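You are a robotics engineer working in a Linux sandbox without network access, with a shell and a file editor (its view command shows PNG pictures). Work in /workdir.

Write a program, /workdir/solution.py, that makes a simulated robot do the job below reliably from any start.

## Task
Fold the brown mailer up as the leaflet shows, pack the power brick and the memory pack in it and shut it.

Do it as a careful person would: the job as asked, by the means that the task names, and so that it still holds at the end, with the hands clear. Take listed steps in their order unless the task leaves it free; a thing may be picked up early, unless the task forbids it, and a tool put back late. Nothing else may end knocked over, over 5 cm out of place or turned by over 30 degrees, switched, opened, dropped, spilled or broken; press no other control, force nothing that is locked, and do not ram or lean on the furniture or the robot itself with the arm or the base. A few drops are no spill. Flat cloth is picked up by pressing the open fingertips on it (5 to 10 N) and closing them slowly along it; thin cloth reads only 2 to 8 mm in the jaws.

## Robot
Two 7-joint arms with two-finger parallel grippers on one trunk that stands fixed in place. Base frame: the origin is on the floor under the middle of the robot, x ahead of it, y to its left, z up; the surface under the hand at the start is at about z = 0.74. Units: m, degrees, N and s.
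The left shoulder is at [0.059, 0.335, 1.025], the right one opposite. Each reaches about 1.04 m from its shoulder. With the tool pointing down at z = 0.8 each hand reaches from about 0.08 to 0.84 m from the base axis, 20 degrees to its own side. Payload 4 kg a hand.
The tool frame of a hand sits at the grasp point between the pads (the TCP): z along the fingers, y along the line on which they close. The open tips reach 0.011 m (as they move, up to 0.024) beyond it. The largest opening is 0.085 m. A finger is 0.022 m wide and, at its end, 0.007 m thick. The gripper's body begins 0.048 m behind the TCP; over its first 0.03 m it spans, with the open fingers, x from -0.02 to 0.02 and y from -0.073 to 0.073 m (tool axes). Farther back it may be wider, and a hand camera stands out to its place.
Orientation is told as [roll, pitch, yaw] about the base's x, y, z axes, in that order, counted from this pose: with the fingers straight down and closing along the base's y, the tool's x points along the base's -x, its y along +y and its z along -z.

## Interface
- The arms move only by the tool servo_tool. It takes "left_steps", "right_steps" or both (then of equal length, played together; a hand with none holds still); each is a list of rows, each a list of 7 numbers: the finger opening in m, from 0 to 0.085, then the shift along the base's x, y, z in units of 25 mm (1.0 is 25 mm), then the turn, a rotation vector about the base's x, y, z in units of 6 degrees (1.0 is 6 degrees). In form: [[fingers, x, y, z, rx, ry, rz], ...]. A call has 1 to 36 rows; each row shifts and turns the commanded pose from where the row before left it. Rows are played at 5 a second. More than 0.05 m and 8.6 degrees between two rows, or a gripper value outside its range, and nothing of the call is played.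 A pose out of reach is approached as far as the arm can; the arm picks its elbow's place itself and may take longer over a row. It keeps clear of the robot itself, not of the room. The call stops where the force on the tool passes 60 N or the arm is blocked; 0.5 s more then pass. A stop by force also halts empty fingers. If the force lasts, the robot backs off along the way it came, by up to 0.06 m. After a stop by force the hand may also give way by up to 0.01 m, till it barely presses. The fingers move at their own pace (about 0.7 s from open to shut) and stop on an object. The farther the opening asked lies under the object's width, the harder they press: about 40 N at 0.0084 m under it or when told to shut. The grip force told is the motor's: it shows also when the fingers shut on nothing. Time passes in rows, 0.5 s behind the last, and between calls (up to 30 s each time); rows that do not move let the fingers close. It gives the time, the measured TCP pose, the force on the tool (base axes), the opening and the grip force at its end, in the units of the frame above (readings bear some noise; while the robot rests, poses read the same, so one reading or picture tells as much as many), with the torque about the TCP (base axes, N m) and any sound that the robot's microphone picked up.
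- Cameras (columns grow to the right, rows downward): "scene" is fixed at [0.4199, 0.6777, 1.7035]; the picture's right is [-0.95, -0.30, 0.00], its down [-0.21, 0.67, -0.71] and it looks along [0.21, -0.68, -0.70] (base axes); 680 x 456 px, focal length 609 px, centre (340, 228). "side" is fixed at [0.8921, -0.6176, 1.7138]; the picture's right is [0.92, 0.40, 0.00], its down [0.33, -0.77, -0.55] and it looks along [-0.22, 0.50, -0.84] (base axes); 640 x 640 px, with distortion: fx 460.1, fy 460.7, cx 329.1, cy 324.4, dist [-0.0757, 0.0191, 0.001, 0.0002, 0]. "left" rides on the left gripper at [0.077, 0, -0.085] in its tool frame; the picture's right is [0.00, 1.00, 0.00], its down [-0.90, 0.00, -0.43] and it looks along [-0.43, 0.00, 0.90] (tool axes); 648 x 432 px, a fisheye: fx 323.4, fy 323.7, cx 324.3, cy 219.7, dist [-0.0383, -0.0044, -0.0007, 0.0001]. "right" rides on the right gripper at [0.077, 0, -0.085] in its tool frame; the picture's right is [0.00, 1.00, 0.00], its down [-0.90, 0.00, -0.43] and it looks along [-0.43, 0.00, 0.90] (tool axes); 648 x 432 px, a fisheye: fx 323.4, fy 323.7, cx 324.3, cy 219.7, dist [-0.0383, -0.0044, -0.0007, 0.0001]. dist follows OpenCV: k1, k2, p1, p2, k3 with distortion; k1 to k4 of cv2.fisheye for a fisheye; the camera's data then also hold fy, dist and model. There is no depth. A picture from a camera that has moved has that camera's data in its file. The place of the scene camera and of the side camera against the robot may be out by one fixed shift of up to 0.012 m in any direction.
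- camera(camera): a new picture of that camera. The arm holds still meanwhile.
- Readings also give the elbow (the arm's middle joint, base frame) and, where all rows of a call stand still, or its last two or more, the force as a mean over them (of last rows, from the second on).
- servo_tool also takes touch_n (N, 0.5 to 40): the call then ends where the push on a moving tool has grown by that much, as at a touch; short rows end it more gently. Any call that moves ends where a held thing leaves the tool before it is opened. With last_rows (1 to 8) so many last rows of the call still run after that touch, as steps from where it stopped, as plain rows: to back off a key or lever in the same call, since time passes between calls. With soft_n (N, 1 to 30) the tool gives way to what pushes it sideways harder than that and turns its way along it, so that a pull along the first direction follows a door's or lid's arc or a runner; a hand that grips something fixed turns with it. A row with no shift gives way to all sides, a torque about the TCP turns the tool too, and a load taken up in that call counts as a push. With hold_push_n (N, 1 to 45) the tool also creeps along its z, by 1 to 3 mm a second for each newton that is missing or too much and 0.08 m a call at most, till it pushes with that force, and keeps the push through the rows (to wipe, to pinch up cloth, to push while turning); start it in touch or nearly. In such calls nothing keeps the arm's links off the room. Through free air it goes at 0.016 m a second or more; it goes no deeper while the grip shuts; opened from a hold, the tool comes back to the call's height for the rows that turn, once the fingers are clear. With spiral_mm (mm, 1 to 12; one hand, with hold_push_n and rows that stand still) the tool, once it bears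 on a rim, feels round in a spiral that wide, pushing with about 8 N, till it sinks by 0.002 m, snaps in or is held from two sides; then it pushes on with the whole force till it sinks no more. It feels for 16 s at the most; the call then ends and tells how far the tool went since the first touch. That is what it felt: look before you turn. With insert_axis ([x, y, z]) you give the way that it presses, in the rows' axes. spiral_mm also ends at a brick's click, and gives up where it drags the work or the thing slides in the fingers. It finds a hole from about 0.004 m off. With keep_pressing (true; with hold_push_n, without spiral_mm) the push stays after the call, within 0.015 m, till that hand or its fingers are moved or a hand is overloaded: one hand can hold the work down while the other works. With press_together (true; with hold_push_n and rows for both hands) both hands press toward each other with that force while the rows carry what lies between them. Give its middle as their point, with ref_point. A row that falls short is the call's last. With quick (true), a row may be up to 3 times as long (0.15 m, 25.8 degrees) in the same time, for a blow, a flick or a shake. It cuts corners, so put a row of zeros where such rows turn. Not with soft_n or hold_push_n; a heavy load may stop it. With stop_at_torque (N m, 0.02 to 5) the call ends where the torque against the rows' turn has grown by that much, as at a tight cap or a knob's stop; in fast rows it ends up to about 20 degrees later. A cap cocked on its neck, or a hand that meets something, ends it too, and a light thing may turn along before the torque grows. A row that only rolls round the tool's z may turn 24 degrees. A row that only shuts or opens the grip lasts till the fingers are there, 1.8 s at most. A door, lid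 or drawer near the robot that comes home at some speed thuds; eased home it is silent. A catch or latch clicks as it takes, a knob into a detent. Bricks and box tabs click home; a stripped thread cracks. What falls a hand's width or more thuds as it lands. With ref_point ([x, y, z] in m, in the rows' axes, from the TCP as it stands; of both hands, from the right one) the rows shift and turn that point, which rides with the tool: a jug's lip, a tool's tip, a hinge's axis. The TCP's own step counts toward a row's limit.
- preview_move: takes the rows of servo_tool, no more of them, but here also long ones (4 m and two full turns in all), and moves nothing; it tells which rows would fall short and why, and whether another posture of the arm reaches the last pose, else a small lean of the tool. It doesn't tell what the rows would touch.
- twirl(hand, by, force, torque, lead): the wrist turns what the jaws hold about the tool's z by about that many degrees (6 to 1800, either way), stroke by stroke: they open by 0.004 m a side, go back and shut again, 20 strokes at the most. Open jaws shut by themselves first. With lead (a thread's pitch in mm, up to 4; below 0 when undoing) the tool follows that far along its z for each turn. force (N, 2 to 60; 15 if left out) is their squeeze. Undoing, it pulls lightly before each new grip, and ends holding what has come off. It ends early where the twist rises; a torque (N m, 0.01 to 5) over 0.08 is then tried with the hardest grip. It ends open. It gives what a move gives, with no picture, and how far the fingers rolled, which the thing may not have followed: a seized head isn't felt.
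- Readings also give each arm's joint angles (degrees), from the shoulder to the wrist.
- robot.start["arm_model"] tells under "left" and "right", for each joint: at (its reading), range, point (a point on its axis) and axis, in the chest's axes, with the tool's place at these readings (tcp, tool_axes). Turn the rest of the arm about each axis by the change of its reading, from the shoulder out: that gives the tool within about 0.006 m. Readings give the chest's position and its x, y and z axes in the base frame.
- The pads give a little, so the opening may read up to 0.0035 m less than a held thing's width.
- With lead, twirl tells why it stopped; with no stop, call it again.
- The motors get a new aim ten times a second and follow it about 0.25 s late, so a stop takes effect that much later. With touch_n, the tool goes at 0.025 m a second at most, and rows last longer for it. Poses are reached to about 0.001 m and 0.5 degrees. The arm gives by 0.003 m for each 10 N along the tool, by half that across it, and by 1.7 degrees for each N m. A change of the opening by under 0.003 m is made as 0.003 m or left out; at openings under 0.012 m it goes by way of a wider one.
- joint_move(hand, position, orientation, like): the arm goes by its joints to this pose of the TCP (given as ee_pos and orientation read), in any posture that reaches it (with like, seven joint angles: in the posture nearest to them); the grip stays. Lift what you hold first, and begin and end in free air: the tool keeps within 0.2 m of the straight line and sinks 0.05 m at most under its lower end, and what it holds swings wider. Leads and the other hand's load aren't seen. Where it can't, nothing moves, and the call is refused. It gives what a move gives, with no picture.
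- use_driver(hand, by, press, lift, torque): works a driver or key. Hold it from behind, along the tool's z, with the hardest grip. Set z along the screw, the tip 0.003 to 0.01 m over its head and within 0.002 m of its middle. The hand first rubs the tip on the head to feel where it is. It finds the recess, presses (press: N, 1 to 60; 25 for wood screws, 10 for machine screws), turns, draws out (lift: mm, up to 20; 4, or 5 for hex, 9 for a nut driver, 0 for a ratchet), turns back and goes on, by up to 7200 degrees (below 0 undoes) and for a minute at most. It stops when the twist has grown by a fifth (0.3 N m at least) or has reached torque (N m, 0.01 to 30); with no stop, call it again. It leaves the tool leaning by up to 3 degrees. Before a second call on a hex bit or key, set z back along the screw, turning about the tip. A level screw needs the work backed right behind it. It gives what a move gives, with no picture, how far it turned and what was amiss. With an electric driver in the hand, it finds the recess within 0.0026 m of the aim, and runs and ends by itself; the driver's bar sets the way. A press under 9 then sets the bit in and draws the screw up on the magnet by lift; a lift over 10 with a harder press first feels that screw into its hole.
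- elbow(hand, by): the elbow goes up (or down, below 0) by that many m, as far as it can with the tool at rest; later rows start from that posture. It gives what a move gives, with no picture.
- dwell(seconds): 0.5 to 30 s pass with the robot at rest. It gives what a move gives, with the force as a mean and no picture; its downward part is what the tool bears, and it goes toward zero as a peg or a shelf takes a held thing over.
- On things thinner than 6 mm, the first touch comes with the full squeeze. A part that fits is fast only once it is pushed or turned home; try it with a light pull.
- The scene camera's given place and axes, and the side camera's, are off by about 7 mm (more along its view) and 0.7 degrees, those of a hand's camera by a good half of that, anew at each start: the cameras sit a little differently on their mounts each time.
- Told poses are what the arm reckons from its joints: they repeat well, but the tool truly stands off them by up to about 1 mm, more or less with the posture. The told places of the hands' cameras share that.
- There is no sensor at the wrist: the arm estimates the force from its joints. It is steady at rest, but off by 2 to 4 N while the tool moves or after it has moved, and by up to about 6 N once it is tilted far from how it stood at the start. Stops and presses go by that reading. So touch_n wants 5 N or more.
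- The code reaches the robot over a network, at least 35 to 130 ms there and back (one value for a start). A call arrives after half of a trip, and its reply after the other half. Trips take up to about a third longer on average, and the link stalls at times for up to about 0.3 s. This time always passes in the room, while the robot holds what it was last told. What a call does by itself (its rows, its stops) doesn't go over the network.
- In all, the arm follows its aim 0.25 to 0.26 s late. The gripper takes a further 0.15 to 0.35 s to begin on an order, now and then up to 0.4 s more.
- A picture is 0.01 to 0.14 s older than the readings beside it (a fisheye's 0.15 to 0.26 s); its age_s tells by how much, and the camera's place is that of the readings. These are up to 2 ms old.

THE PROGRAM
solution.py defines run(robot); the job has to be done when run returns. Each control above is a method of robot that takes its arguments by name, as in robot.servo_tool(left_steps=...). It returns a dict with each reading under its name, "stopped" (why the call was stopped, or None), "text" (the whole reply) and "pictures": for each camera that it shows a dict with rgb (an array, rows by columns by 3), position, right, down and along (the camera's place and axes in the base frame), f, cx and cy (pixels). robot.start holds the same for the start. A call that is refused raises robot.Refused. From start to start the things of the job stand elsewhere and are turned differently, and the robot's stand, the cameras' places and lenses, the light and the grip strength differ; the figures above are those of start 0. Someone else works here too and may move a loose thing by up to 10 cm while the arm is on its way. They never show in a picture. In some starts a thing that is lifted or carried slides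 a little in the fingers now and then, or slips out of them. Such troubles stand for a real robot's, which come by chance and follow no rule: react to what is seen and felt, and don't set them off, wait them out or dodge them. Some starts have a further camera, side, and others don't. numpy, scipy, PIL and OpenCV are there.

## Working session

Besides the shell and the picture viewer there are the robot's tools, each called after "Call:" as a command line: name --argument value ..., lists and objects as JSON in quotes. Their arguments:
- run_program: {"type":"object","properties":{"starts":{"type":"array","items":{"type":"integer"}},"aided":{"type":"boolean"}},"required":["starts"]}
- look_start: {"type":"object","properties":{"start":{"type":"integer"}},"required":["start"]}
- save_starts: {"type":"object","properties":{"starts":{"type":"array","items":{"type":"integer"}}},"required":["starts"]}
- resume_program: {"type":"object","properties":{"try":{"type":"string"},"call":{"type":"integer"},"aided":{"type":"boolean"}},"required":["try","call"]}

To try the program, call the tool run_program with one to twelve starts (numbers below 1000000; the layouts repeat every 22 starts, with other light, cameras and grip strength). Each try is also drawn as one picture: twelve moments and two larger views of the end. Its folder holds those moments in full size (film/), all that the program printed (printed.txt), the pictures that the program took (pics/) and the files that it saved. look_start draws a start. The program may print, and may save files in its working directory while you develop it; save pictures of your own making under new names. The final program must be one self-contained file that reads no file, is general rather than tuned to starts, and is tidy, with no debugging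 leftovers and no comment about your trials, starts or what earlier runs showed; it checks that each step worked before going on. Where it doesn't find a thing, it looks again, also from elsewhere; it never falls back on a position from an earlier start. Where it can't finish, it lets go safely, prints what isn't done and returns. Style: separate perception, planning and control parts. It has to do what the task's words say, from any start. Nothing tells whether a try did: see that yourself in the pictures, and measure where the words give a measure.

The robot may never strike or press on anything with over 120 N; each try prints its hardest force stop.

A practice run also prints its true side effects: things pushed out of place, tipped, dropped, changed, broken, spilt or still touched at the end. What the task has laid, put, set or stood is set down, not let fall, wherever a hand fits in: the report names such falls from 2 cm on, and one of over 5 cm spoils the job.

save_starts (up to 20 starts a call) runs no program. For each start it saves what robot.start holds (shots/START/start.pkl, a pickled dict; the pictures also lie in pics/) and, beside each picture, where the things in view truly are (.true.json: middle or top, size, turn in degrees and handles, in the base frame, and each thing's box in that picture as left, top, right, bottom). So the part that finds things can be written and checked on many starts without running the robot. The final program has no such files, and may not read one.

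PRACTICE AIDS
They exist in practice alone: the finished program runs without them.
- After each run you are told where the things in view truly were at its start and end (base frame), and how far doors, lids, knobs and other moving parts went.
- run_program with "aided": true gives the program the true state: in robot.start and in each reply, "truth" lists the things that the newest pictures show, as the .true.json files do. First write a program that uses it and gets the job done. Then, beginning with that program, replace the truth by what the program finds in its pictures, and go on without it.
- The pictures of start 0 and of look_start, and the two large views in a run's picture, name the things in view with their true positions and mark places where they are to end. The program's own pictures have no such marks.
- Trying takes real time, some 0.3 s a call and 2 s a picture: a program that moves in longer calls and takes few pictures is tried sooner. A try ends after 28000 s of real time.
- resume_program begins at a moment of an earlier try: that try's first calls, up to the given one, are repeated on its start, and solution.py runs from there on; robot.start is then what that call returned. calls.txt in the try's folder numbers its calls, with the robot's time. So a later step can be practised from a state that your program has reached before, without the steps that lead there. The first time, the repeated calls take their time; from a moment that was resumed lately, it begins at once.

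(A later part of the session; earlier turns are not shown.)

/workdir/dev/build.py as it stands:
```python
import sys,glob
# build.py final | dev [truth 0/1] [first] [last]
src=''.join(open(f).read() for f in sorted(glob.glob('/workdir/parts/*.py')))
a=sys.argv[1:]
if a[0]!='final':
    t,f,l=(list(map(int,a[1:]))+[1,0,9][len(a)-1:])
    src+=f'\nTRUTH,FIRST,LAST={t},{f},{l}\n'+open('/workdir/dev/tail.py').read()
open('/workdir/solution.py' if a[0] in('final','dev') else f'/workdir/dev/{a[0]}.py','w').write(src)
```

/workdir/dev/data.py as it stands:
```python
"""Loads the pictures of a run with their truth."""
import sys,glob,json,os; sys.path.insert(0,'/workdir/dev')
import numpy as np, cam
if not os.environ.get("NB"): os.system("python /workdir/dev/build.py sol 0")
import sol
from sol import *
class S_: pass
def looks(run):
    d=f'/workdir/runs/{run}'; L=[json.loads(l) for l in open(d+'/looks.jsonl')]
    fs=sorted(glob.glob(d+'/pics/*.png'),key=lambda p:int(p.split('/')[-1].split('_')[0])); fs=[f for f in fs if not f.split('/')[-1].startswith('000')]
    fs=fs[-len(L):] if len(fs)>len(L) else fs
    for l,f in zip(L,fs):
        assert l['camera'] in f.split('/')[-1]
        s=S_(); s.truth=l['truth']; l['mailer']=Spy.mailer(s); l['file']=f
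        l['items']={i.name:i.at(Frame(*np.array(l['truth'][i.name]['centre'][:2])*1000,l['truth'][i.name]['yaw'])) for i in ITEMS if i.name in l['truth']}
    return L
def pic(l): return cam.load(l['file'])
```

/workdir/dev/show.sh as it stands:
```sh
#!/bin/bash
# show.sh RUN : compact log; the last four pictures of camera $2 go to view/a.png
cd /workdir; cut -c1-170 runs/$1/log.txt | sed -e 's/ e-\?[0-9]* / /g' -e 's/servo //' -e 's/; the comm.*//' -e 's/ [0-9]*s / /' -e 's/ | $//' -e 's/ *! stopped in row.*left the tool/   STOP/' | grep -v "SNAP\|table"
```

Call:
resume_program --try "070_start17" --call 268 --aided true

```text
start 17: the program ran to its end; ended at 994 s after 139 calls; force stops 0; side effects: none; picture: runs/077_start17/film.png
truly, at the start (base frame, m): brown mailer middle [0.517, 0.004, 0.741], turned -100.0 degrees; power brick middle [0.593, 0.294, 0.752], turned -24.0 degrees; brown mailer inside top [0.521, 0.004, 0.743], turned -100.0 degrees; memory pack middle [0.592, -0.272, 0.749], turned -140.0 degrees; brown mailer right wall top middle [0.488, -0.168, 0.741], turned to 0.0 degrees (shut 90.0, open 0.0); brown mailer right inner wall middle [0.481, -0.204, 0.741], turned to 0.0 degrees (shut 90.0, open 0.0); brown mailer right outer wall middle [0.494, -0.131, 0.741], turned to 0.0 degrees (shut 90.0, open 0.0); brown mailer right back ear middle [0.589, -0.137, 0.741], turned to 0.0 degrees (shut 90.0, open 0.0); brown mailer right front ear middle [0.403, -0.105, 0.741], turned to -0.0 degrees (shut 90.0, open 0.0); brown mailer left wall top middle [0.547, 0.177, 0.741], turned to 0.0 degrees (shut 90.0, open 0.0); brown mailer left outer wall middle [0.541, 0.14, 0.741], turned to 0.0 degrees (shut 90.0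, open 0.0); brown mailer left inner wall middle [0.553, 0.213, 0.741], turned to 0.0 degrees (shut 90.0, open 0.0); brown mailer left front ear middle [0.446, 0.146, 0.741], turned to -0.0 degrees (shut 90.0, open 0.0); brown mailer right lid wing middle [0.685, -0.144, 0.741], turned to 0.0 degrees (shut 90.0, open 0.0); brown mailer back wall middle [0.612, -0.012, 0.741], turned to -0.0 degrees (shut 90.0, open 0.0); brown mailer left back ear middle [0.632, 0.114, 0.741], turned to 0.0 degrees (shut 90.0, open 0.0)
truly, at the end (base frame, m): brown mailer middle [0.553, 0.038, 0.741], turned -90.0 degrees; power brick middle [0.727, 0.395, 0.752], turned 50.0 degrees; brown mailer inside top [0.557, 0.038, 0.743], turned -90.0 degrees; memory pack middle [0.716, -0.355, 0.749], turned -47.0 degrees; brown mailer right lid wing middle [0.648, -0.079, 0.866], turned to -0.0 degrees (shut 90.0, open 0.0); brown mailer left inner wall middle [0.552, 0.22, 0.815], turned to 0.9 degrees (shut 90.0, open 0.0); brown mailer right inner wall middle [0.554, -0.078, 0.812], turned to 67.1 degrees (shut 90.0, open 0.0); brown mailer right wall top middle [0.554, -0.11, 0.797], turned to 43.1 degrees (shut 90.0, open 0.0); brown mailer left lid wing middle [0.647, 0.156, 0.866], turned to -1.4 degrees (shut 90.0, open 0.0); brown mailer left wall top middle [0.552, 0.194, 0.79], turned to 0.9 degrees (shut 90.0, open 0.0); brown mailer tuck flap middle [0.671, 0.039, 0.952], turned to 0.8 degrees (shut 90.0, open 0.0); brown mailer right front ear middle [0.513, -0.064, 0.779], turned to 86.6 degrees (shut 90.0, open 0.0); brown mailer right outer wall middle [0.554, -0.088, 0.767], turned to 49.2 degrees (shut 90.0, open 0.0); brown mailer right back ear middle [0.596, -0.064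, 0.78], turned to 85.8 degrees (shut 90.0, open 0.0); brown mailer lid middle [0.647, 0.039, 0.865], turned to -1.4 degrees (shut 90.0, open 0.0); brown mailer left front ear middle [0.511, 0.139, 0.779], turned to 86.8 degrees (shut 90.0, open 0.0)
truly, parts that move: brown mailer right wall top turns from 90 (shut) to 0 (open) degrees: 0 at the start, 0 to 69.2 on the way, 43.1 at the end; brown mailer right inner wall turns from 90 (shut) to 0 (open) degrees: 0 at the start, 0 to 113.2 on the way, 67.1 at the end; brown mailer right outer wall turns from 90 (shut) to 0 (open) degrees: 0 at the start, 0 to 90.2 on the way, 49.2 at the end; brown mailer right back ear turns from 90 (shut) to 0 (open) degrees: 0 at the start, 0 to 90.1 on the way, 85.8 at the end; brown mailer right front ear turns from 90 (shut) to 0 (open) degrees: -0 at the start, -0 to 90 on the way, 86.6 at the end; brown mailer left wall top turns from 90 (shut) to 0 (open) degrees: 0 at the start, 0 to 1.1 on the way, 0.9 at the end; brown mailer left outer wall turns from 90 (shut) to 0 (open) degrees: 0 at the start, 0 to 43 on the way, 42.3 at the end; brown mailer left inner wall turns from 90 (shut) to 0 (open) degrees: 0 at the start, 0 to 1.2 on the way, 0.9 at the end
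```

```bash
cd /workdir; dev/show.sh 077_start17 | tail -n +12 | head -100
```

```text
  look (552.0,35.7,-89.0) front=79 back=76 LFE=87 LBE=85 LO=43 RFE=87 RBE=86 RO=52 RT=43 RI=61 q0.95 ERR [-0.3 +0.3 -0.6] RT+9 RI-9
== plan_inner_wall {'hand': 'right'} {'left': (None, 61), 'right': (None, 83)}
[14] L18(-100,1,122) f[-3,0,0] g83 | (552.3,35.7,-89.4)
[15] L5(-102,1,84) f[-1,0,1] g83
[16] L6(-101,3,66) f[-1,2,9] g82 | front=88 back=83 lid=-2 LFE=88 LBE=87 LW=-2
[17] L2(-101,2,64) f[-2,1,9] g77 | front=89 back=85 lid=-3
[18] L2(-101,2,64) f[-2,1,10] g68 | front=92 back=88 lid=-4 RFE=88
[19] L2(-101,1,63) f[-2,2,10] g63 | back=89
[20] L2(-100,1,63) f[-2,1,14] g54 | back=90 lid=-6 LBE=88 RBE=87
[21] L2(-100,1,63) f[-2,0,16] g49 | back=91 RBE=88
[22] dwell
[23] L4(-101,-2,78) f[-1,2,0] g48 | front=79 back=76 LFE=86 LBE=86 RFE=87 RBE=86
   STOP
[24] L1(-101,-2,81) f[-1,1,0] g48
[25] L5(-101,-1,81) f[0,2,3] g85
[26] L6(-102,1,65) f[-3,2,12] g87 | front=87 back=82 lid=-2 LBE=87
[27] L2(-101,1,64) f[-3,1,11] g83 | front=89 back=84 lid=-4 LFE=87 LW=-2
[28] L2(-101,1,64) f[-1,2,9] g79 | front=90 back=86 LFE=88 LBE=88
[29] L2(-101,1,63) f[-3,1,9] g74 | front=92 back=87 lid=-5 RFE=88
[30] L2(-101,0,63) f[-3,0,11] g69 | (552.3,35.4,-89.4) back=89
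[31] L2(-101,-0,63) f[-3,-1,12] g64 | back=90 lid=-4 RBE=87
[32] L4(-101,-1,66) f[-2,1,4] g60 | front=88 back=86 LBE=87 RFE=87 RBE=86
[33] R36(128,-8,104) f[0,-1,-1] g85 | (552.3,35.3,-89.0) RO=51
[34] R4(129,-9,103) f[0,-2,-1] g85
[35] R13(65,-10,69) f[2,0,-2] g85 | (552.3,35.5,-89.2) front=87 RFE=89 RBE=89 RO=89
[36] R4(80,-10,67) f[1,1,-2] g56 | (552.0,35.7,-89.0) LFE=89 LBE=88 RO=87
[37] R8(85,-9,43) f[1,1,0] g48 | (552.1,35.6,-89.5) LFE=88 RO=85 RT=54 RI=77
[38] L3(-101,-1,65) f[-3,1,8] g63 | (552.0,35.7,-90.0) RT=53
[39] R6(87,-8,20) f[1,1,0] g36 | (552.1,35.6,-89.5) front=91 RFE=90 RO=88 RT=62 RI=91
[40] R3(89,-9,14) f[1,-1,1] g32 | RBE=90 RO=90 RT=64 RI=94
[41] R13(100,-9,13) f[2,0,-1] g9 | (552.1,36.4,-89.5) LFE=89 RT=69 RI=111
[42] R6(99,-8,23) f[1,1,0] g76 | (552.1,35.7,-89.4) RFE=89 RBE=89 RO=87 RT=58 RI=87
[43] R4(100,-9,162) f[0,1,-1] g76 | (552.3,35.7,-89.4) back=88 RT=43 RI=64
[44] R5(97,-9,159) f[1,1,-1] g0 | LFE=88
[45] R4(96,-10,77) f[0,0,-1] g0 | (552.0,35.7,-89.0) RFE=88 RBE=86 RO=51 RT=46 RI=68
[46] R9(96,-9,70) f[5,-7,27] g0 | RFE=89 RBE=90 RO=50 RI=74
[47] R2(97,-9,130) f[2,1,-1] g0 | (552.4,35.9,-89.0) RFE=88 RT=43 RI=64
[48] L3(-102,1,85) f[-3,0,0] g62 | (552.0,35.7,-89.0) LFE=87 LBE=87 RFE=87 RBE=86
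   STOP
[49] L1(-102,1,85) f[-3,0,0] g62
[50] L4(-101,1,195) f[-1,1,0] g62 | (551.9,35.8,-89.0) front=79
[51] L23(-258,-25,270) f[-1,1,0] g0 | (552.3,35.6,-89.5) back=76
[52] R36(204,-30,264) f[1,2,-2] g0 | (551.6,35.6,-89.0)
[53] R4(201,-31,270) f[1,1,-2] g0
  look (551.6,35.6,-89.0) front=79 back=76 LFE=87 LBE=87 LO=43 RFE=87 RBE=86 RO=50 RT=43 RI=64 q0.98 ERR [+0.3 +0.7 -0.6] RT+10 RI-10
== plan_inner_wall {'hand': 'right'} {'left': (None, 61), 'right': (None, 82)}
[56] L18(-100,2,120) f[-1,0,1] g82 | (552.3,35.7,-89.4)
[57] L5(-103,1,84) f[-1,1,2] g82
[58] L6(-101,4,66) f[-3,2,11] g84 | front=87 back=81 LFE=88 LBE=88
[59] L2(-101,4,64) f[-3,2,10] g76 | front=90 back=85 lid=-4 LW=-2
[60] L2(-101,3,64) f[-3,2,11] g68 | front=91 back=87 RFE=88
[61] L2(-101,3,63) f[-3,0,13] g62 | front=92 back=89 lid=-5 LFE=89
[62] L2(-101,2,63) f[-3,-1,13] g56 | back=90 lid=-6 RBE=87
[63] L2(-100,1,63) f[-2,-2,17] g48 | back=91 lid=-8 RBE=88
[64] dwell
[65] L4(-101,-1,77) f[-1,1,0] g48 | front=79 back=76 LFE=87 RFE=87 RBE=86
   STOP
[66] L1(-102,-1,80) f[0,2,0] g48
[67] L5(-102,-1,81) f[0,1,2] g85
[68] L6(-101,1,65) f[-1,0,12] g88 | front=87 back=82 lid=-2 LW=-2
[69] L2(-101,1,64) f[0,0,12] g82 | front=90 back=85 lid=-5
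[70] L2(-101,1,64) f[0,0,10] g80 | back=86 lid=-6
[71] L2(-101,1,63) f[-1,0,12] g73 | front=92 back=87 LFE=88 LBE=89 LO=42 RFE=88
[72] L2(-101,-0,63) f[-1,0,13] g69 | (552.7,35.7,-89.5) back=89
[73] L2(-101,-1,63) f[-2,-1,15] g64 | back=90 RBE=87
[74] L4(-101,-1,67) f[-2,-1,7] g62 | front=87 back=86 LBE=88 RFE=87 RBE=86
[75] R36(131,-10,102) f[1,0,-2] g85 | (553.0,35.7,-89.0)
[76] R4(131,-10,103) f[0,0,-3] g85
[77] R14(64,-10,68) f[3,0,-2] g85 | (552.8,35.7,-89.4) RFE=90 RBE=90 RO=90
[78] R4(79,-9,67) f[2,2,-1] g56 | (552.3,35.7,-90.0) LFE=89 LBE=89 RFE=89 RBE=89 RO=88
[79] R8(85,-9,44) f[2,3,-1] g46 | (552.3,35.8,-89.6) RO=86 RT=52 RI=79
[80] L3(-100,-1,65) f[-1,0,10] g64 | (552.3,36.0,-90.0) RO=85 RT=51 RI=78
[81] R6(87,-10,21) f[1,0,0] g36 | (552.3,35.8,-89.6) front=90 RFE=90 RBE=90 RO=89 RT=61 RI=91
[82] R3(89,-9,14) f[1,0,0] g32 | RO=90 RT=63 RI=95
[83] R13(100,-9,13) f[0,1,-2] g9 | (552.3,36.1,-89.8) RT=67 RI=113
[84] R6(99,-9,24) f[0,0,-1] g76 | RFE=89 RBE=89 RO=87 RT=57 RI=87
[85] R4(99,-9,163) f[2,0,-2] g76 | (552.4,36.2,-89.7) back=88 lid=-2 RT=43 RI=66
[86] R5(96,-9,160) f[1,0,-2] g0
[87] R4(97,-8,77) f[2,1,-2] g0 | (552.3,36.0,-90.0) RFE=87 RBE=86 RO=51 RT=45 RI=69
[88] R8(96,-7,70) f[6,-5,22] g0 | RFE=90 RBE=90 RI=74
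[89] R2(96,-7,130) f[1,2,-2] g0 | (552.1,35.9,-90.0) RFE=87 RT=43 RI=66
[90] L3(-101,-2,84) f[-1,-1,0] g62 | (552.3,36.0,-90.0) LFE=87 LBE=88 RBE=86
   STOP
[91] L1(-100,-2,85) f[-1,-1,0] g62
[92] L4(-100,-1,195) f[-3,2,0] g62 | (552.3,36.3,-89.6) front=79 back=76
[93] L23(-259,-23,271) f[0,0,0] g0
[94] R36(204,-27,264) f[3,1,-3] g0 | (552.5,36.1,-90.0)
[95] R4(203,-28,270) f[2,0,1] g0
  look (552.5,36.1,-90.0) front=79 back=76 LFE=87 LBE=88 LO=42 RFE=87 RBE=86 RO=51 RT=43 RI=66 q0.97 ERR [-0.6 +0.6 +0.3] RT+9 RI-10
== plan_inner_wall {'hand': 'right'} {'left': (None, 60), 'right': (None, 82)}
[98] L18(-101,2,121) f[-1,1,1] g82 | (552.4,36.2,-89.7)
[99] L5(-102,1,84) f[0,1,1] g82
[100] L6(-101,3,66) f[-2,1,10] g84 | front=87 back=82 LBE=89
[101] L2(-101,3,65) f[-2,1,8] g76 | front=90 back=85 lid=-4 LFE=88 LW=-2
[102] L2(-101,3,64) f[-2,0,9] g69 | front=91 back=87 RFE=88
[103] L2(-101,2,63) f[-2,1,10] g62 | front=92 back=89
[104] L2(-101,1,63) f[-3,0,12] g55 | back=91 lid=-6 LBE=90 RBE=87
[105] L2(-101,0,63) f[-2,-1,15] g48 | (552.3,35.9,-89.9) RBE=88
[106] dwell | (552.6,35.9,-89.8) LFE=89
[107] L4(-101,-2,79) f[-2,2,1] g47 | front=79 back=76 LFE=87 LBE=88 RFE=87 RBE=86
```

```bash
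cd /workdir; python dev/build.py dev 2 0 9; timeout 900 python dev/dry.py 0 2>&1 | tail -5
```

```text
     ('plan_ears left', 'right', 'card') 8 link1 right front ear row20/21
     ('plan_ears left', 'hands') 31 cam/bbox row20/21 [-72  27  49] [62 -5 29]
     ('after plan_inner_wall right', 'left', 'card') 10 pad1 left wing row0/21
     ('plan_inner_wall left', 'right', 'card') 6 knuck-1 flap row16/20
     ('after plan_inner_wall left', 'right', 'card') 6 knuck-1 flap row0/22
```

Call:
run_program --starts '[22,23,24,25,26,27,28,29,30,31,32,33]' --aided true

```text
start 22: the program ran to its end; ended at 1045 s after 406 calls; force stops 0; side effects: none; picture: runs/078_start22/film.png
truly, at the start (base frame, m): brown mailer middle [0.594, -0.115, 0.741], turned -87.0 degrees; power brick middle [0.768, 0.203, 0.752], turned 158.0 degrees; brown mailer inside top [0.598, -0.114, 0.743], turned -87.0 degrees; memory pack middle [0.815, -0.488, 0.749], turned 138.0 degrees
truly, at the end (base frame, m): brown mailer middle [0.567, 0.031, 0.741], turned -89.0 degrees; power brick middle [0.576, 0.046, 0.755], turned -178.0 degrees; brown mailer inside top [0.571, 0.031, 0.743], turned -89.0 degrees; memory pack middle [0.58, -0.024, 0.752], turned -173.0 degrees; brown mailer left wall top middle [0.565, 0.131, 0.809], turned to 92.7 degrees (shut 90.0, open 0.0); brown mailer right wall top middle [0.569, -0.069, 0.809], turned to 92.7 degrees (shut 90.0, open 0.0); brown mailer right front ear middle [0.534, -0.07, 0.775], turned to 89.5 degrees (shut 90.0, open 0.0); brown mailer left front ear middle [0.531, 0.13, 0.775], turned to 89.5 degrees (shut 90.0, open 0.0); brown mailer right outer wall middle [0.569, -0.073, 0.776], turned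 to 89.6 degrees (shut 90.0, open 0.0); brown mailer left outer wall middle [0.565, 0.134, 0.776], turned to 89.6 degrees (shut 90.0, open 0.0); brown mailer right lid wing middle [0.569, -0.06, 0.782], turned to 91.5 degrees (shut 90.0, open 0.0); brown mailer left lid wing middle [0.566, 0.122, 0.782], turned to 93.0 degrees (shut 90.0, open 0.0); brown mailer right inner wall middle [0.569, -0.065, 0.776], turned to 86.7 degrees (shut 90.0, open 0.0); brown mailer left inner wall middle [0.565, 0.127, 0.776], turned to 86.7 degrees (shut 90.0, open 0.0); brown mailer left back ear middle [0.598, 0.132, 0.774], turned to 89.6 degrees (shut 90.0, open 0.0); brown mailer right back ear middle [0.602, -0.069, 0.774], turned to 89.6 degrees (shut 90.0, open 0.0)
truly, parts that move: brown mailer right front ear turns from 90 (shut) to 0 (open) degrees: -0 at the start, -2.4 to 144.3 on the way, 89.5 at the end; brown mailer front wall turns from 90 (shut) to 0 (open) degrees: 0 at the start, 0 to 135.6 on the way, 89.3 at the end; brown mailer right outer wall turns from 90 (shut) to 0 (open) degrees: 0 at the start, 0 to 93.2 on the way, 89.6 at the end; brown mailer right wall top turns from 90 (shut) to 0 (open) degrees: 0 at the start, 0 to 98.2 on the way, 92.7 at the end; brown mailer right inner wall turns from 90 (shut) to 0 (open) degrees: 0 at the start, 0 to 109.5 on the way, 86.7 at the end; brown mailer left inner wall turns from 90 (shut) to 0 (open) degrees: 0 at the start, 0 to 108.9 on the way, 86.7 at the end; brown mailer right back ear turns from 90 (shut) to 0 (open) degrees: 0 at the start, -1.1 to 147.6 on the way, 89.6 at the end; brown mailer left front ear turns from 90 (shut) to 0 (open) degrees: -0 at the start, -2.4 to 148.9 on the way, 89.5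 at the end

start 23: the program ran to its end; ended at 1093 s after 420 calls; force stops 0; side effects: none; picture: runs/078_start23/film.png
truly, at the start (base frame, m): brown mailer middle [0.55, -0.066, 0.741], turned -75.0 degrees; power brick middle [0.713, 0.189, 0.752], turned -178.0 degrees; brown mailer inside top [0.554, -0.065, 0.743], turned -75.0 degrees; memory pack middle [0.787, -0.255, 0.749], turned 170.0 degrees; brown mailer left inner wall middle [0.494, 0.138, 0.741], turned to 0.0 degrees (shut 90.0, open 0.0); brown mailer left wall top middle [0.504, 0.103, 0.741], turned to 0.0 degrees (shut 90.0, open 0.0); brown mailer left outer wall middle [0.514, 0.067, 0.741], turned to 0.0 degrees (shut 90.0, open 0.0); brown mailer left back ear middle [0.607, 0.082, 0.741], turned to 0.0 degrees (shut 90.0, open 0.0); brown mailer left front ear middle [0.426, 0.032, 0.741], turned to -0.0 degrees (shut 90.0, open 0.0); brown mailer left lid wing middle [0.703, 0.097, 0.741], turned to 0.0 degrees (shut 90.0, open 0.0); brown mailer back wall middle [0.642, -0.041, 0.741], turned to -0.0 degrees (shut 90.0, open 0.0); brown mailer front wall middle [0.458, -0.091, 0.741], turned to 0.0 degrees (shut 90.0, open 0.0); brown mailer lid middle [0.733, -0.016, 0.741], turned to -0.0 degrees (shut 90.0, open 0.0); brown mailer tuck flap middle [0.82, 0.007, 0.741], turned to -0.0 degrees (shut 90.0, open 0.0); brown mailer right back ear middle [0.674, -0.164, 0.741], turned to 0.0 degrees (shut 90.0, open 0.0); brown mailer right outer wall middle [0.586, -0.199, 0.741], turned to 0.0 degrees (shut 90.0, open 0.0)
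truly, at the end (base frame, m): brown mailer middle [0.557, 0.038, 0.741], turned -90.0 degrees; power brick middle [0.563, 0.054, 0.755], turned 178.0 degrees; brown mailer inside top [0.561, 0.038, 0.743], turned -90.0 degrees; memory pack middle [0.564, -0.017, 0.752], turned -178.0 degrees; brown mailer right wall top middle [0.556, -0.062, 0.81], turned to 90.3 degrees (shut 90.0, open 0.0); brown mailer left wall top middle [0.557, 0.138, 0.809], turned to 91.8 degrees (shut 90.0, open 0.0); brown mailer right front ear middle [0.522, -0.062, 0.775], turned to 89.5 degrees (shut 90.0, open 0.0); brown mailer left front ear middle [0.523, 0.138, 0.775], turned to 89.5 degrees (shut 90.0, open 0.0); brown mailer right outer wall middle [0.556, -0.066, 0.776], turned to 89.6 degrees (shut 90.0, open 0.0); brown mailer right lid wing middle [0.557, -0.053, 0.782], turned to 93.4 degrees (shut 90.0, open 0.0); brown mailer left outer wall middle [0.557, 0.141, 0.776], turned to 89.6 degrees (shut 90.0, open 0.0); brown mailer right inner wall middle [0.556, -0.059, 0.776], turned to 89.1 degrees (shut 90.0, open 0.0); brown mailer left lid wing middle [0.558, 0.129, 0.782], turned to 92.3 degrees (shut 90.0, open 0.0); brown mailer left inner wall middle [0.557, 0.134, 0.776], turned to 87.6 degrees (shut 90.0, open 0.0); brown mailer right back ear middle [0.589, -0.063, 0.774], turned to 89.6 degrees (shut 90.0, open 0.0); brown mailer left back ear middle [0.591, 0.138, 0.774], turned to 89.6 degrees (shut 90.0, open 0.0)
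truly, parts that move: brown mailer left inner wall turns from 90 (shut) to 0 (open) degrees: 0 at the start, 0 to 109.4 on the way, 87.6 at the end; brown mailer left wall top turns from 90 (shut) to 0 (open) degrees: 0 at the start, 0 to 99.6 on the way, 91.8 at the end; brown mailer left outer wall turns from 90 (shut) to 0 (open) degrees: 0 at the start, -0.1 to 90.4 on the way, 89.6 at the end; brown mailer left back ear turns from 90 (shut) to 0 (open) degrees: 0 at the start, -3.5 to 149.1 on the way, 89.6 at the end; brown mailer left front ear turns from 90 (shut) to 0 (open) degrees: -0 at the start, -2.9 to 148.4 on the way, 89.5 at the end; brown mailer left lid wing turns from 90 (shut) to 0 (open) degrees: 0 at the start, -1.4 to 159.1 on the way, 92.3 at the end; brown mailer back wall turns from 90 (shut) to 0 (open) degrees: -0 at the start, -0 to 136.9 on the way, 91.1 at the end; brown mailer front wall turns from 90 (shut) to 0 (open) degrees: 0 at the start, 0 to 136 on the way, 89.3 at the end
Trying again: the left hand does not hold what it should

start 24: the program ran to its end; ended at 1042 s after 408 calls; force stops 0; side effects: none; picture: runs/078_start24/film.png
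truly, at the start (base frame, m): brown mailer middle [0.588, 0.089, 0.741], turned -107.0 degrees; power brick middle [0.812, 0.339, 0.752], turned 128.0 degrees; brown mailer inside top [0.591, 0.088, 0.743], turned -107.0 degrees; memory pack middle [0.64, -0.186, 0.749], turned 153.0 degrees; brown mailer right inner wall middle [0.526, -0.114, 0.741], turned to 0.0 degrees (shut 90.0, open 0.0); brown mailer right wall top middle [0.537, -0.079, 0.741], turned to 0.0 degrees (shut 90.0, open 0.0); brown mailer right outer wall middle [0.548, -0.043, 0.741], turned to 0.0 degrees (shut 90.0, open 0.0); brown mailer right back ear middle [0.641, -0.061, 0.741], turned to 0.0 degrees (shut 90.0, open 0.0); brown mailer right front ear middle [0.46, -0.006, 0.741], turned to -0.0 degrees (shut 90.0, open 0.0); brown mailer left front ear middle [0.534, 0.238, 0.741], turned to -0.0 degrees (shut 90.0, open 0.0); brown mailer right lid wing middle [0.735, -0.079, 0.741], turned to 0.0 degrees (shut 90.0, open 0.0); brown mailer front wall middle [0.496, 0.116, 0.741], turned to 0.0 degrees (shut 90.0, open 0.0); brown mailer left outer wall middle [0.627, 0.22, 0.741], turned to 0.0 degrees (shut 90.0, open 0.0); brown mailer left wall top middle [0.638, 0.256, 0.741], turned to 0.0 degrees (shut 90.0, open 0.0); brown mailer left inner wall middle [0.649, 0.291, 0.741], turned to 0.0 degrees (shut 90.0, open 0.0); brown mailer back wall middle [0.679, 0.061, 0.741], turned to -0.0 degrees (shut 90.0, open 0.0)
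truly, at the end (base frame, m): brown mailer middle [0.551, 0.059, 0.741], turned -91.0 degrees; power brick middle [0.56, 0.074, 0.755], turned 178.0 degrees; brown mailer inside top [0.555, 0.059, 0.743], turned -91.0 degrees; memory pack middle [0.561, 0.005, 0.752], turned -176.0 degrees; brown mailer right wall top middle [0.55, -0.041, 0.809], turned to 91.9 degrees (shut 90.0, open 0.0); brown mailer left wall top middle [0.553, 0.159, 0.809], turned to 92.9 degrees (shut 90.0, open 0.0); brown mailer right front ear middle [0.516, -0.041, 0.775], turned to 89.5 degrees (shut 90.0, open 0.0); brown mailer left front ear middle [0.519, 0.159, 0.775], turned to 89.5 degrees (shut 90.0, open 0.0); brown mailer right outer wall middle [0.55, -0.045, 0.776], turned to 89.6 degrees (shut 90.0, open 0.0); brown mailer right lid wing middle [0.551, -0.032, 0.782], turned to 91.8 degrees (shut 90.0, open 0.0); brown mailer left outer wall middle [0.553, 0.162, 0.776], turned to 89.6 degrees (shut 90.0, open 0.0); brown mailer left lid wing middle [0.553, 0.15, 0.782], turned to 92.8 degrees (shut 90.0, open 0.0); brown mailer right inner wall middle [0.55, -0.037, 0.776], turned to 87.5 degrees (shut 90.0, open 0.0); brown mailer left inner wall middle [0.553, 0.155, 0.776], turned to 86.5 degrees (shut 90.0, open 0.0); brown mailer right back ear middle [0.583, -0.042, 0.774], turned to 89.6 degrees (shut 90.0, open 0.0); brown mailer left back ear middle [0.586, 0.159, 0.774], turned to 89.6 degrees (shut 90.0, open 0.0)
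truly, parts that move: brown mailer right inner wall turns from 90 (shut) to 0 (open) degrees: 0 at the start, 0 to 107.8 on the way, 87.5 at the end; brown mailer right wall top turns from 90 (shut) to 0 (open) degrees: 0 at the start, 0 to 97.9 on the way, 91.9 at the end; brown mailer right outer wall turns from 90 (shut) to 0 (open) degrees: 0 at the start, 0 to 93.3 on the way, 89.6 at the end; brown mailer right back ear turns from 90 (shut) to 0 (open) degrees: 0 at the start, -1.1 to 149.4 on the way, 89.6 at the end; brown mailer right front ear turns from 90 (shut) to 0 (open) degrees: -0 at the start, -2 to 146.7 on the way, 89.5 at the end; brown mailer left front ear turns from 90 (shut) to 0 (open) degrees: -0 at the start, -2 to 148.4 on the way, 89.5 at the end; brown mailer right lid wing turns from 90 (shut) to 0 (open) degrees: 0 at the start, 0 to 158.5 on the way, 91.8 at the end; brown mailer front wall turns from 90 (shut) to 0 (open) degrees: 0 at the start, 0 to 135.4 on the way, 89.2 at the end

start 25: the program ran to its end; ended at 1063 s after 412 calls; force stops 0; side effects: none; picture: runs/078_start25/film.png
truly, at the start (base frame, m): brown mailer middle [0.614, -0.22, 0.741], turned -21.0 degrees; power brick middle [0.456, 0.141, 0.752], turned 47.0 degrees; brown mailer inside top [0.615, -0.216, 0.743], turned -21.0 degrees; memory pack middle [0.679, -0.468, 0.749], turned -20.0 degrees; brown mailer front wall middle [0.579, -0.308, 0.741], turned to 0.0 degrees (shut 90.0, open 0.0); brown mailer left lid wing middle [0.572, 0.0, 0.741], turned to 0.0 degrees (shut 90.0, open 0.0); brown mailer right front ear middle [0.699, -0.353, 0.741], turned to -0.0 degrees (shut 90.0, open 0.0); brown mailer left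 back ear middle [0.529, -0.086, 0.741], turned to 0.0 degrees (shut 90.0, open 0.0); brown mailer lid middle [0.682, -0.043, 0.741], turned to -0.0 degrees (shut 90.0, open 0.0); brown mailer left front ear middle [0.461, -0.262, 0.741], turned to -0.0 degrees (shut 90.0, open 0.0); brown mailer tuck flap middle [0.714, 0.041, 0.741], turned to -0.0 degrees (shut 90.0, open 0.0); brown mailer back wall middle [0.648, -0.13, 0.741], turned to -0.0 degrees (shut 90.0, open 0.0); brown mailer left outer wall middle [0.485, -0.17, 0.741], turned to 0.0 degrees (shut 90.0, open 0.0); brown mailer left wall top middle [0.45, -0.157, 0.741], turned to 0.0 degrees (shut 90.0, open 0.0); brown mailer left inner wall middle [0.416, -0.144, 0.741], turned to 0.0 degrees (shut 90.0, open 0.0); brown mailer right outer wall middle [0.742, -0.269, 0.741], turned to 0.0 degrees (shut 90.0, open 0.0)
truly, at the end (base frame, m): brown mailer middle [0.554, 0.034, 0.741], turned -90.0 degrees; power brick middle [0.562, 0.049, 0.755], turned -179.0 degrees; brown mailer inside top [0.558, 0.034, 0.743], turned -90.0 degrees; memory pack middle [0.565, -0.021, 0.752], turned 5.0 degrees; brown mailer right wall top middle [0.554, -0.066, 0.809], turned to 92.6 degrees (shut 90.0, open 0.0); brown mailer left wall top middle [0.553, 0.135, 0.809], turned to 92.7 degrees (shut 90.0, open 0.0); brown mailer right front ear middle [0.52, -0.066, 0.775], turned to 89.5 degrees (shut 90.0, open 0.0); brown mailer left front ear middle [0.519, 0.134, 0.775], turned to 89.5 degrees (shut 90.0, open 0.0); brown mailer right outer wall middle [0.554, -0.069, 0.776], turned to 89.6 degrees (shut 90.0, open 0.0); brown mailer left outer wall middle [0.553, 0.138, 0.776], turned to 89.6 degrees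 (shut 90.0, open 0.0); brown mailer right lid wing middle [0.555, -0.056, 0.782], turned to 92.4 degrees (shut 90.0, open 0.0); brown mailer left lid wing middle [0.554, 0.125, 0.782], turned to 92.5 degrees (shut 90.0, open 0.0); brown mailer right inner wall middle [0.554, -0.062, 0.776], turned to 86.7 degrees (shut 90.0, open 0.0); brown mailer left inner wall middle [0.553, 0.131, 0.776], turned to 86.7 degrees (shut 90.0, open 0.0); brown mailer right back ear middle [0.588, -0.065, 0.774], turned to 89.6 degrees (shut 90.0, open 0.0); brown mailer left back ear middle [0.586, 0.135, 0.774], turned to 89.6 degrees (shut 90.0, open 0.0)
truly, parts that move: brown mailer front wall turns from 90 (shut) to 0 (open) degrees: 0 at the start, 0 to 135.7 on the way, 89.2 at the end; brown mailer left lid wing turns from 90 (shut) to 0 (open) degrees: 0 at the start, -1.7 to 159.5 on the way, 92.5 at the end; brown mailer right front ear turns from 90 (shut) to 0 (open) degrees: -0 at the start, -2.5 to 147.1 on the way, 89.5 at the end; brown mailer left back ear turns from 90 (shut) to 0 (open) degrees: 0 at the start, -3.8 to 150.8 on the way, 89.6 at the end; brown mailer lid turns from 90 (shut) to 0 (open) degrees: -0 at the start, -2.8 to 91.1 on the way, 91.1 at the end; brown mailer left front ear turns from 90 (shut) to 0 (open) degrees: -0 at the start, -2.5 to 150.5 on the way, 89.5 at the end; brown mailer tuck flap turns from 90 (shut) to 0 (open) degrees: -0 at the start, -0 to 108.6 on the way, 88.5 at the end; brown mailer back wall turns from 90 (shut) to 0 (open) degrees: -0 at the start, -0 to 137.1 on the way, 91.1 at the end

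start 26: the program ran to its end; ended at 1097 s after 434 calls; force stops 0; side effects: none; picture: runs/078_start26/film.png
truly, at the start (base frame, m): brown mailer middle [0.569, 0.202, 0.741], turned 179.0 degrees; power brick middle [0.679, 0.453, 0.752], turned 41.0 degrees; brown mailer inside top [0.569, 0.198, 0.743], turned 179.0 degrees; memory pack middle [0.586, -0.292, 0.749], turned 71.0 degrees; brown mailer right lid wing middle [0.448, 0.014, 0.741], turned to 0.0 degrees (shut 90.0, open 0.0); brown mailer right front ear middle [0.444, 0.299, 0.741], turned to -0.0 degrees (shut 90.0, open 0.0); brown mailer front wall middle [0.571, 0.297, 0.741], turned to 0.0 degrees (shut 90.0, open 0.0); brown mailer tuck flap middle [0.563, -0.078, 0.741], turned to -0.0 degrees (shut 90.0, open 0.0); brown mailer lid middle [0.565, 0.012, 0.741], turned to -0.0 degrees (shut 90.0, open 0.0); brown mailer right back ear middle [0.44, 0.11, 0.741], turned to 0.0 degrees (shut 90.0, open 0.0); brown mailer right outer wall middle [0.432, 0.205, 0.741], turned to 0.0 degrees (shut 90.0, open 0.0); brown mailer right wall top middle [0.394, 0.206, 0.741], turned to 0.0 degrees (shut 90.0, open 0.0); brown mailer back wall middle [0.567, 0.106, 0.741], turned to -0.0 degrees (shut 90.0, open 0.0); brown mailer left front ear middle [0.699, 0.293, 0.741], turned to -0.0 degrees (shut 90.0, open 0.0); brown mailer right inner wall middle [0.357, 0.206, 0.741], turned to 0.0 degrees (shut 90.0, open 0.0); brown mailer left lid wing middle [0.682, 0.009, 0.741], turned to 0.0 degrees (shut 90.0, open 0.0)
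truly, at the end (base frame, m): brown mailer middle [0.55, 0.035, 0.741], turned -90.0 degrees; power brick middle [0.557, 0.051, 0.755], turned 180.0 degrees; brown mailer inside top [0.554, 0.035, 0.743], turned -90.0 degrees; brown mailer right wall top middle [0.55, -0.065, 0.809], turned to 92.5 degrees (shut 90.0, open 0.0); brown mailer left wall top middle [0.551, 0.135, 0.809], turned to 93.0 degrees (shut 90.0, open 0.0); brown mailer left front ear middle [0.516, 0.135, 0.775], turned to 89.5 degrees (shut 90.0, open 0.0); brown mailer right front ear middle [0.516, -0.065, 0.775], turned to 89.5 degrees (shut 90.0, open 0.0); brown mailer right outer wall middle [0.55, -0.069, 0.776], turned to 89.6 degrees (shut 90.0, open 0.0); brown mailer left outer wall middle [0.551, 0.139, 0.776], turned to 89.6 degrees (shut 90.0, open 0.0); brown mailer right lid wing middle [0.551, -0.055, 0.782], turned to 93.5 degrees (shut 90.0, open 0.0); brown mailer left lid wing middle [0.551, 0.126, 0.782], turned to 92.4 degrees (shut 90.0, open 0.0); brown mailer right inner wall middle [0.55, -0.061, 0.776], turned to 86.9 degrees (shut 90.0, open 0.0); brown mailer left inner wall middle [0.551, 0.131, 0.776], turned to 86.4 degrees (shut 90.0, open 0.0); brown mailer right back ear middle [0.583, -0.065, 0.774], turned to 89.6 degrees (shut 90.0, open 0.0); brown mailer left back ear middle [0.584, 0.135, 0.774], turned to 89.6 degrees (shut 90.0, open 0.0); brown mailer lid middle [0.551, 0.035, 0.807], turned to 91.1 degrees (shut 90.0, open 0.0)
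truly, parts that move: brown mailer right lid wing turns from 90 (shut) to 0 (open) degrees: 0 at the start, 0 to 160 on the way, 93.5 at the end; brown mailer right front ear turns from 90 (shut) to 0 (open) degrees: -0 at the start, -2.8 to 147.3 on the way, 89.5 at the end; brown mailer front wall turns from 90 (shut) to 0 (open) degrees: 0 at the start, 0 to 135.9 on the way, 89.2 at the end; brown mailer tuck flap turns from 90 (shut) to 0 (open) degrees: -0 at the start, -0 to 108.9 on the way, 88.6 at the end; brown mailer lid turns from 90 (shut) to 0 (open) degrees: -0 at the start, -2.4 to 91.1 on the way, 91.1 at the end; brown mailer right back ear turns from 90 (shut) to 0 (open) degrees: 0 at the start, -1.1 to 147.3 on the way, 89.6 at the end; brown mailer right outer wall turns from 90 (shut) to 0 (open) degrees: 0 at the start, 0 to 92.9 on the way, 89.6 at the end; brown mailer right wall top turns from 90 (shut) to 0 (open) degrees: 0 at the start, 0 to 98.6 on the way, 92.5 at the end
Trying again: the left hand does not hold what it should

start 27: the program ran to its end; ended at 1073 s after 416 calls; force stops 0; side effects: none; picture: runs/078_start27/film.png
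truly, at the start (base frame, m): brown mailer middle [0.536, -0.106, 0.741], turned -113.0 degrees; power brick middle [0.656, 0.335, 0.752], turned -118.0 degrees; brown mailer inside top [0.54, -0.108, 0.743], turned -113.0 degrees; memory pack middle [0.634, -0.406, 0.749], turned 152.0 degrees; brown mailer right outer wall middle [0.483, -0.233, 0.741], turned to 0.0 degrees (shut 90.0, open 0.0); brown mailer right wall top middle [0.468, -0.268, 0.741], turned to 0.0 degrees (shut 90.0, open 0.0); brown mailer right inner wall middle [0.454, -0.301, 0.741], turned to 0.0 degrees (shut 90.0, open 0.0); brown mailer right back ear middle [0.574, -0.26, 0.741], turned to 0.0 degrees (shut 90.0, open 0.0); brown mailer left front ear middle [0.498, 0.048, 0.741], turned to -0.0 degrees (shut 90.0, open 0.0); brown mailer right front ear middle [0.4, -0.188, 0.741], turned to -0.0 degrees (shut 90.0, open 0.0); brown mailer left inner wall middle [0.618, 0.089, 0.741], turned to 0.0 degrees (shut 90.0, open 0.0); brown mailer left wall top middle [0.603, 0.055, 0.741], turned to 0.0 degrees (shut 90.0, open 0.0); brown mailer left outer wall middle [0.589, 0.021, 0.741], turned to 0.0 degrees (shut 90.0, open 0.0); brown mailer back wall middle [0.624, -0.143, 0.741], turned to -0.0 degrees (shut 90.0, open 0.0); brown mailer front wall middle [0.448, -0.069, 0.741], turned to 0.0 degrees (shut 90.0, open 0.0); brown mailer right lid wing middle [0.666, -0.288, 0.741], turned to 0.0 degrees (shut 90.0, open 0.0)
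truly, at the end (base frame, m): brown mailer middle [0.553, 0.033, 0.741], turned -88.0 degrees; power brick middle [0.561, 0.048, 0.755], turned 2.0 degrees; brown mailer inside top [0.557, 0.033, 0.743], turned -88.0 degrees; memory pack middle [0.566, -0.023, 0.752], turned -173.0 degrees; brown mailer left wall top middle [0.55, 0.133, 0.809], turned to 92.7 degrees (shut 90.0, open 0.0); brown mailer right wall top middle [0.557, -0.067, 0.809], turned to 91.5 degrees (shut 90.0, open 0.0); brown mailer left front ear middle [0.515, 0.132, 0.775], turned to 89.5 degrees (shut 90.0, open 0.0); brown mailer right front ear middle [0.523, -0.068, 0.775], turned to 89.5 degrees (shut 90.0, open 0.0); brown mailer left outer wall middle [0.549, 0.136, 0.776], turned to 89.6 degrees (shut 90.0, open 0.0); brown mailer left lid wing middle [0.551, 0.124, 0.782], turned to 92.2 degrees (shut 90.0, open 0.0); brown mailer right outer wall middle [0.557, -0.071, 0.776], turned to 89.6 degrees (shut 90.0, open 0.0); brown mailer right lid wing middle [0.557, -0.058, 0.782], turned to 91.1 degrees (shut 90.0, open 0.0); brown mailer left inner wall middle [0.55, 0.129, 0.776], turned to 86.7 degrees (shut 90.0, open 0.0); brown mailer right inner wall middle [0.557, -0.063, 0.776], turned to 87.9 degrees (shut 90.0, open 0.0); brown mailer left back ear middle [0.583, 0.134, 0.774], turned to 89.6 degrees (shut 90.0, open 0.0); brown mailer right back ear middle [0.59, -0.066, 0.774], turned to 89.6 degrees (shut 90.0, open 0.0)
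truly, parts that move: brown mailer right outer wall turns from 90 (shut) to 0 (open) degrees: 0 at the start, 0 to 93.3 on the way, 89.6 at the end; brown mailer right wall top turns from 90 (shut) to 0 (open) degrees: 0 at the start, 0 to 99 on the way, 91.5 at the end; brown mailer right inner wall turns from 90 (shut) to 0 (open) degrees: 0 at the start, 0 to 110.6 on the way, 87.9 at the end; brown mailer right back ear turns from 90 (shut) to 0 (open) degrees: 0 at the start, -1.1 to 147.1 on the way, 89.6 at the end; brown mailer left front ear turns from 90 (shut) to 0 (open) degrees: -0 at the start, -2.4 to 147.3 on the way, 89.5 at the end; brown mailer right front ear turns from 90 (shut) to 0 (open) degrees: -0 at the start, -2.4 to 146.3 on the way, 89.5 at the end; brown mailer left inner wall turns from 90 (shut) to 0 (open) degrees: 0 at the start, 0 to 109.1 on the way, 86.7 at the end; brown mailer left wall top turns from 90 (shut) to 0 (open) degrees: 0 at the start, 0 to 98.6 on the way, 92.7 at the end
Trying again: the left hand does not hold what it should

start 28: the program ran to its end; ended at 1060 s after 421 calls; force stops 0; side effects: none; picture: runs/078_start28/film.png
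truly, at the start (base frame, m): brown mailer middle [0.483, 0.045, 0.741], turned -122.0 degrees; power brick middle [0.698, 0.312, 0.752], turned 180.0 degrees; brown mailer inside top [0.486, 0.042, 0.743], turned -122.0 degrees; memory pack middle [0.569, -0.351, 0.749], turned 84.0 degrees; brown mailer left front ear middle [0.47, 0.203, 0.741], turned to -0.0 degrees (shut 90.0, open 0.0); brown mailer left wall top middle [0.575, 0.193, 0.741], turned to 0.0 degrees (shut 90.0, open 0.0); brown mailer left outer wall middle [0.555, 0.161, 0.741], turned to 0.0 degrees (shut 90.0, open 0.0); brown mailer left inner wall middle [0.595, 0.224, 0.741], turned to 0.0 degrees (shut 90.0, open 0.0); brown mailer front wall middle [0.402, 0.095, 0.741], turned to 0.0 degrees (shut 90.0, open 0.0); brown mailer right back ear middle [0.495, -0.113, 0.741], turned to 0.0 degrees (shut 90.0, open 0.0); brown mailer right lid wing middle [0.582, -0.156, 0.741], turned to 0.0 degrees (shut 90.0, open 0.0); brown mailer left back ear middle [0.63, 0.103, 0.741], turned to 0.0 degrees (shut 90.0, open 0.0); brown mailer right wall top middle [0.39, -0.104, 0.741], turned to 0.0 degrees (shut 90.0, open 0.0); brown mailer right inner wall middle [0.371, -0.135, 0.741], turned to 0.0 degrees (shut 90.0, open 0.0); brown mailer right outer wall middle [0.41, -0.072, 0.741], turned to 0.0 degrees (shut 90.0, open 0.0); brown mailer back wall middle [0.564, -0.006, 0.741], turned to -0.0 degrees (shut 90.0, open 0.0)
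truly, at the end (base frame, m): brown mailer middle [0.551, 0.06, 0.741], turned -89.0 degrees; power brick middle [0.558, 0.076, 0.755], turned 1.0 degrees; brown mailer inside top [0.555, 0.06, 0.743], turned -89.0 degrees; memory pack middle [0.564, 0.007, 0.752], turned -174.0 degrees; brown mailer right wall top middle [0.553, -0.04, 0.809], turned to 92.5 degrees (shut 90.0, open 0.0); brown mailer left wall top middle [0.55, 0.16, 0.809], turned to 92.5 degrees (shut 90.0, open 0.0); brown mailer right front ear middle [0.518, -0.041, 0.775], turned to 89.5 degrees (shut 90.0, open 0.0); brown mailer left front ear middle [0.515, 0.159, 0.775], turned to 89.5 degrees (shut 90.0, open 0.0); brown mailer right outer wall middle [0.553, -0.044, 0.776], turned to 89.6 degrees (shut 90.0, open 0.0); brown mailer right lid wing middle [0.553, -0.031, 0.782], turned to 92.5 degrees (shut 90.0, open 0.0); brown mailer left outer wall middle [0.55, 0.163, 0.776], turned to 89.6 degrees (shut 90.0, open 0.0); brown mailer left lid wing middle [0.551, 0.151, 0.782], turned to 92.1 degrees (shut 90.0, open 0.0); brown mailer right inner wall middle [0.552, -0.037, 0.776], turned to 86.9 degrees (shut 90.0, open 0.0); brown mailer left inner wall middle [0.55, 0.156, 0.776], turned to 86.9 degrees (shut 90.0, open 0.0); brown mailer left back ear middle [0.583, 0.16, 0.774], turned to 89.6 degrees (shut 90.0, open 0.0); brown mailer right back ear middle [0.586, -0.04, 0.774], turned to 89.6 degrees (shut 90.0, open 0.0)
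truly, parts that move: brown mailer left front ear turns from 90 (shut) to 0 (open) degrees: -0 at the start, -1.4 to 149.7 on the way, 89.5 at the end; brown mailer left wall top turns from 90 (shut) to 0 (open) degrees: 0 at the start, 0 to 99.2 on the way, 92.5 at the end; brown mailer left outer wall turns from 90 (shut) to 0 (open) degrees: 0 at the start, -0.1 to 90.4 on the way, 89.6 at the end; brown mailer left inner wall turns from 90 (shut) to 0 (open) degrees: 0 at the start, 0 to 108.9 on the way, 86.9 at the end; brown mailer front wall turns from 90 (shut) to 0 (open) degrees: 0 at the start, 0 to 135 on the way, 89.3 at the end; brown mailer right back ear turns from 90 (shut) to 0 (open) degrees: 0 at the start, -1.1 to 147.8 on the way, 89.6 at the end; brown mailer right lid wing turns from 90 (shut) to 0 (open) degrees: 0 at the start, -0.7 to 159.8 on the way, 92.5 at the end; brown mailer left back ear turns from 90 (shut) to 0 (open) degrees: 0 at the start, -3.7 to 153.6 on the way, 89.6 at the end

start 29: the program ran to its end; ended at 1038 s after 410 calls; force stops 0; side effects: none; picture: runs/078_start29/film.png
truly, at the start (base frame, m): brown mailer middle [0.597, -0.016, 0.741], turned -84.0 degrees; power brick middle [0.829, 0.24, 0.752], turned 134.0 degrees; brown mailer inside top [0.601, -0.016, 0.743], turned -84.0 degrees; memory pack middle [0.737, -0.381, 0.749], turned -16.0 degrees; brown mailer right inner wall middle [0.619, -0.227, 0.741], turned to 0.0 degrees (shut 90.0, open 0.0); brown mailer right wall top middle [0.615, -0.19, 0.741], turned to 0.0 degrees (shut 90.0, open 0.0); brown mailer right front ear middle [0.516, -0.153, 0.741], turned to -0.0 degrees (shut 90.0, open 0.0); brown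 mailer right outer wall middle [0.611, -0.153, 0.741], turned to 0.0 degrees (shut 90.0, open 0.0); brown mailer right back ear middle [0.704, -0.133, 0.741], turned to 0.0 degrees (shut 90.0, open 0.0); brown mailer front wall middle [0.502, -0.026, 0.741], turned to 0.0 degrees (shut 90.0, open 0.0); brown mailer right lid wing middle [0.798, -0.113, 0.741], turned to 0.0 degrees (shut 90.0, open 0.0); brown mailer back wall middle [0.692, -0.006, 0.741], turned to -0.0 degrees (shut 90.0, open 0.0)
truly, at the end (base frame, m): brown mailer middle [0.562, 0.036, 0.741], turned -89.0 degrees; power brick middle [0.569, 0.052, 0.755], turned -178.0 degrees; brown mailer inside top [0.566, 0.036, 0.743], turned -89.0 degrees; memory pack middle [0.573, -0.016, 0.752], turned 5.0 degrees; brown mailer right wall top middle [0.564, -0.064, 0.809], turned to 92.3 degrees (shut 90.0, open 0.0); brown mailer left wall top middle [0.56, 0.136, 0.809], turned to 92.9 degrees (shut 90.0, open 0.0); brown mailer right front ear middle [0.53, -0.065, 0.775], turned to 89.5 degrees (shut 90.0, open 0.0); brown mailer left front ear middle [0.526, 0.135, 0.775], turned to 89.5 degrees (shut 90.0, open 0.0); brown mailer right outer wall middle [0.564, -0.067, 0.776], turned to 89.6 degrees (shut 90.0, open 0.0); brown mailer right lid wing middle [0.565, -0.055, 0.782], turned to 91.9 degrees (shut 90.0, open 0.0); brown mailer left outer wall middle [0.56, 0.14, 0.776], turned to 89.6 degrees (shut 90.0, open 0.0); brown mailer left lid wing middle [0.561, 0.127, 0.782], turned to 92.3 degrees (shut 90.0, open 0.0); brown mailer right inner wall middle [0.564, -0.06, 0.776], turned to 87.1 degrees (shut 90.0, open 0.0); brown mailer left inner wall middle [0.56, 0.133, 0.776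], turned to 86.5 degrees (shut 90.0, open 0.0); brown mailer right back ear middle [0.597, -0.063, 0.774], turned to 89.6 degrees (shut 90.0, open 0.0); brown mailer left back ear middle [0.593, 0.137, 0.774], turned to 89.6 degrees (shut 90.0, open 0.0)
truly, parts that move: brown mailer right inner wall turns from 90 (shut) to 0 (open) degrees: 0 at the start, 0 to 109.5 on the way, 87.1 at the end; brown mailer right wall top turns from 90 (shut) to 0 (open) degrees: 0 at the start, 0 to 99.2 on the way, 92.3 at the end; brown mailer right front ear turns from 90 (shut) to 0 (open) degrees: -0 at the start, -0 to 151.1 on the way, 89.5 at the end; brown mailer right outer wall turns from 90 (shut) to 0 (open) degrees: 0 at the start, 0 to 93.7 on the way, 89.6 at the end; brown mailer right back ear turns from 90 (shut) to 0 (open) degrees: 0 at the start, -1.1 to 148.4 on the way, 89.6 at the end; brown mailer front wall turns from 90 (shut) to 0 (open) degrees: 0 at the start, 0 to 133.1 on the way, 89.3 at the end; brown mailer right lid wing turns from 90 (shut) to 0 (open) degrees: 0 at the start, 0 to 158.7 on the way, 91.9 at the end; brown mailer back wall turns from 90 (shut) to 0 (open) degrees: -0 at the start, -0 to 136.9 on the way, 91.1 at the end

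start 30: the program ran to its end; ended at 1114 s after 430 calls; force stops 0; side effects: none; picture: runs/078_start30/film.png
truly, at the start (base frame, m): brown mailer middle [0.56, 0.138, 0.741], turned -127.0 degrees; power brick middle [0.789, 0.353, 0.752], turned 98.0 degrees; brown mailer inside top [0.563, 0.136, 0.743], turned -127.0 degrees; memory pack middle [0.716, -0.258, 0.749], turned -50.0 degrees; brown mailer right inner wall middle [0.432, -0.03, 0.741], turned to 0.0 degrees (shut 90.0, open 0.0); brown mailer right wall top middle [0.454, -0.001, 0.741], turned to 0.0 degrees (shut 90.0, open 0.0); brown mailer right outer wall middle [0.477, 0.029, 0.741], turned to 0.0 degrees (shut 90.0, open 0.0); brown mailer right back ear middle [0.558, -0.02, 0.741], turned to 0.0 degrees (shut 90.0, open 0.0); brown mailer right front ear middle [0.408, 0.094, 0.741], turned to -0.0 degrees (shut 90.0, open 0.0); brown mailer right lid wing middle [0.64, -0.07, 0.741], turned to 0.0 degrees (shut 90.0, open 0.0); brown mailer back wall middle [0.636, 0.08, 0.741], turned to -0.0 degrees (shut 90.0, open 0.0); brown mailer front wall middle [0.484, 0.196, 0.741], turned to 0.0 degrees (shut 90.0, open 0.0); brown mailer lid middle [0.711, 0.024, 0.741], turned to -0.0 degrees (shut 90.0, open 0.0)
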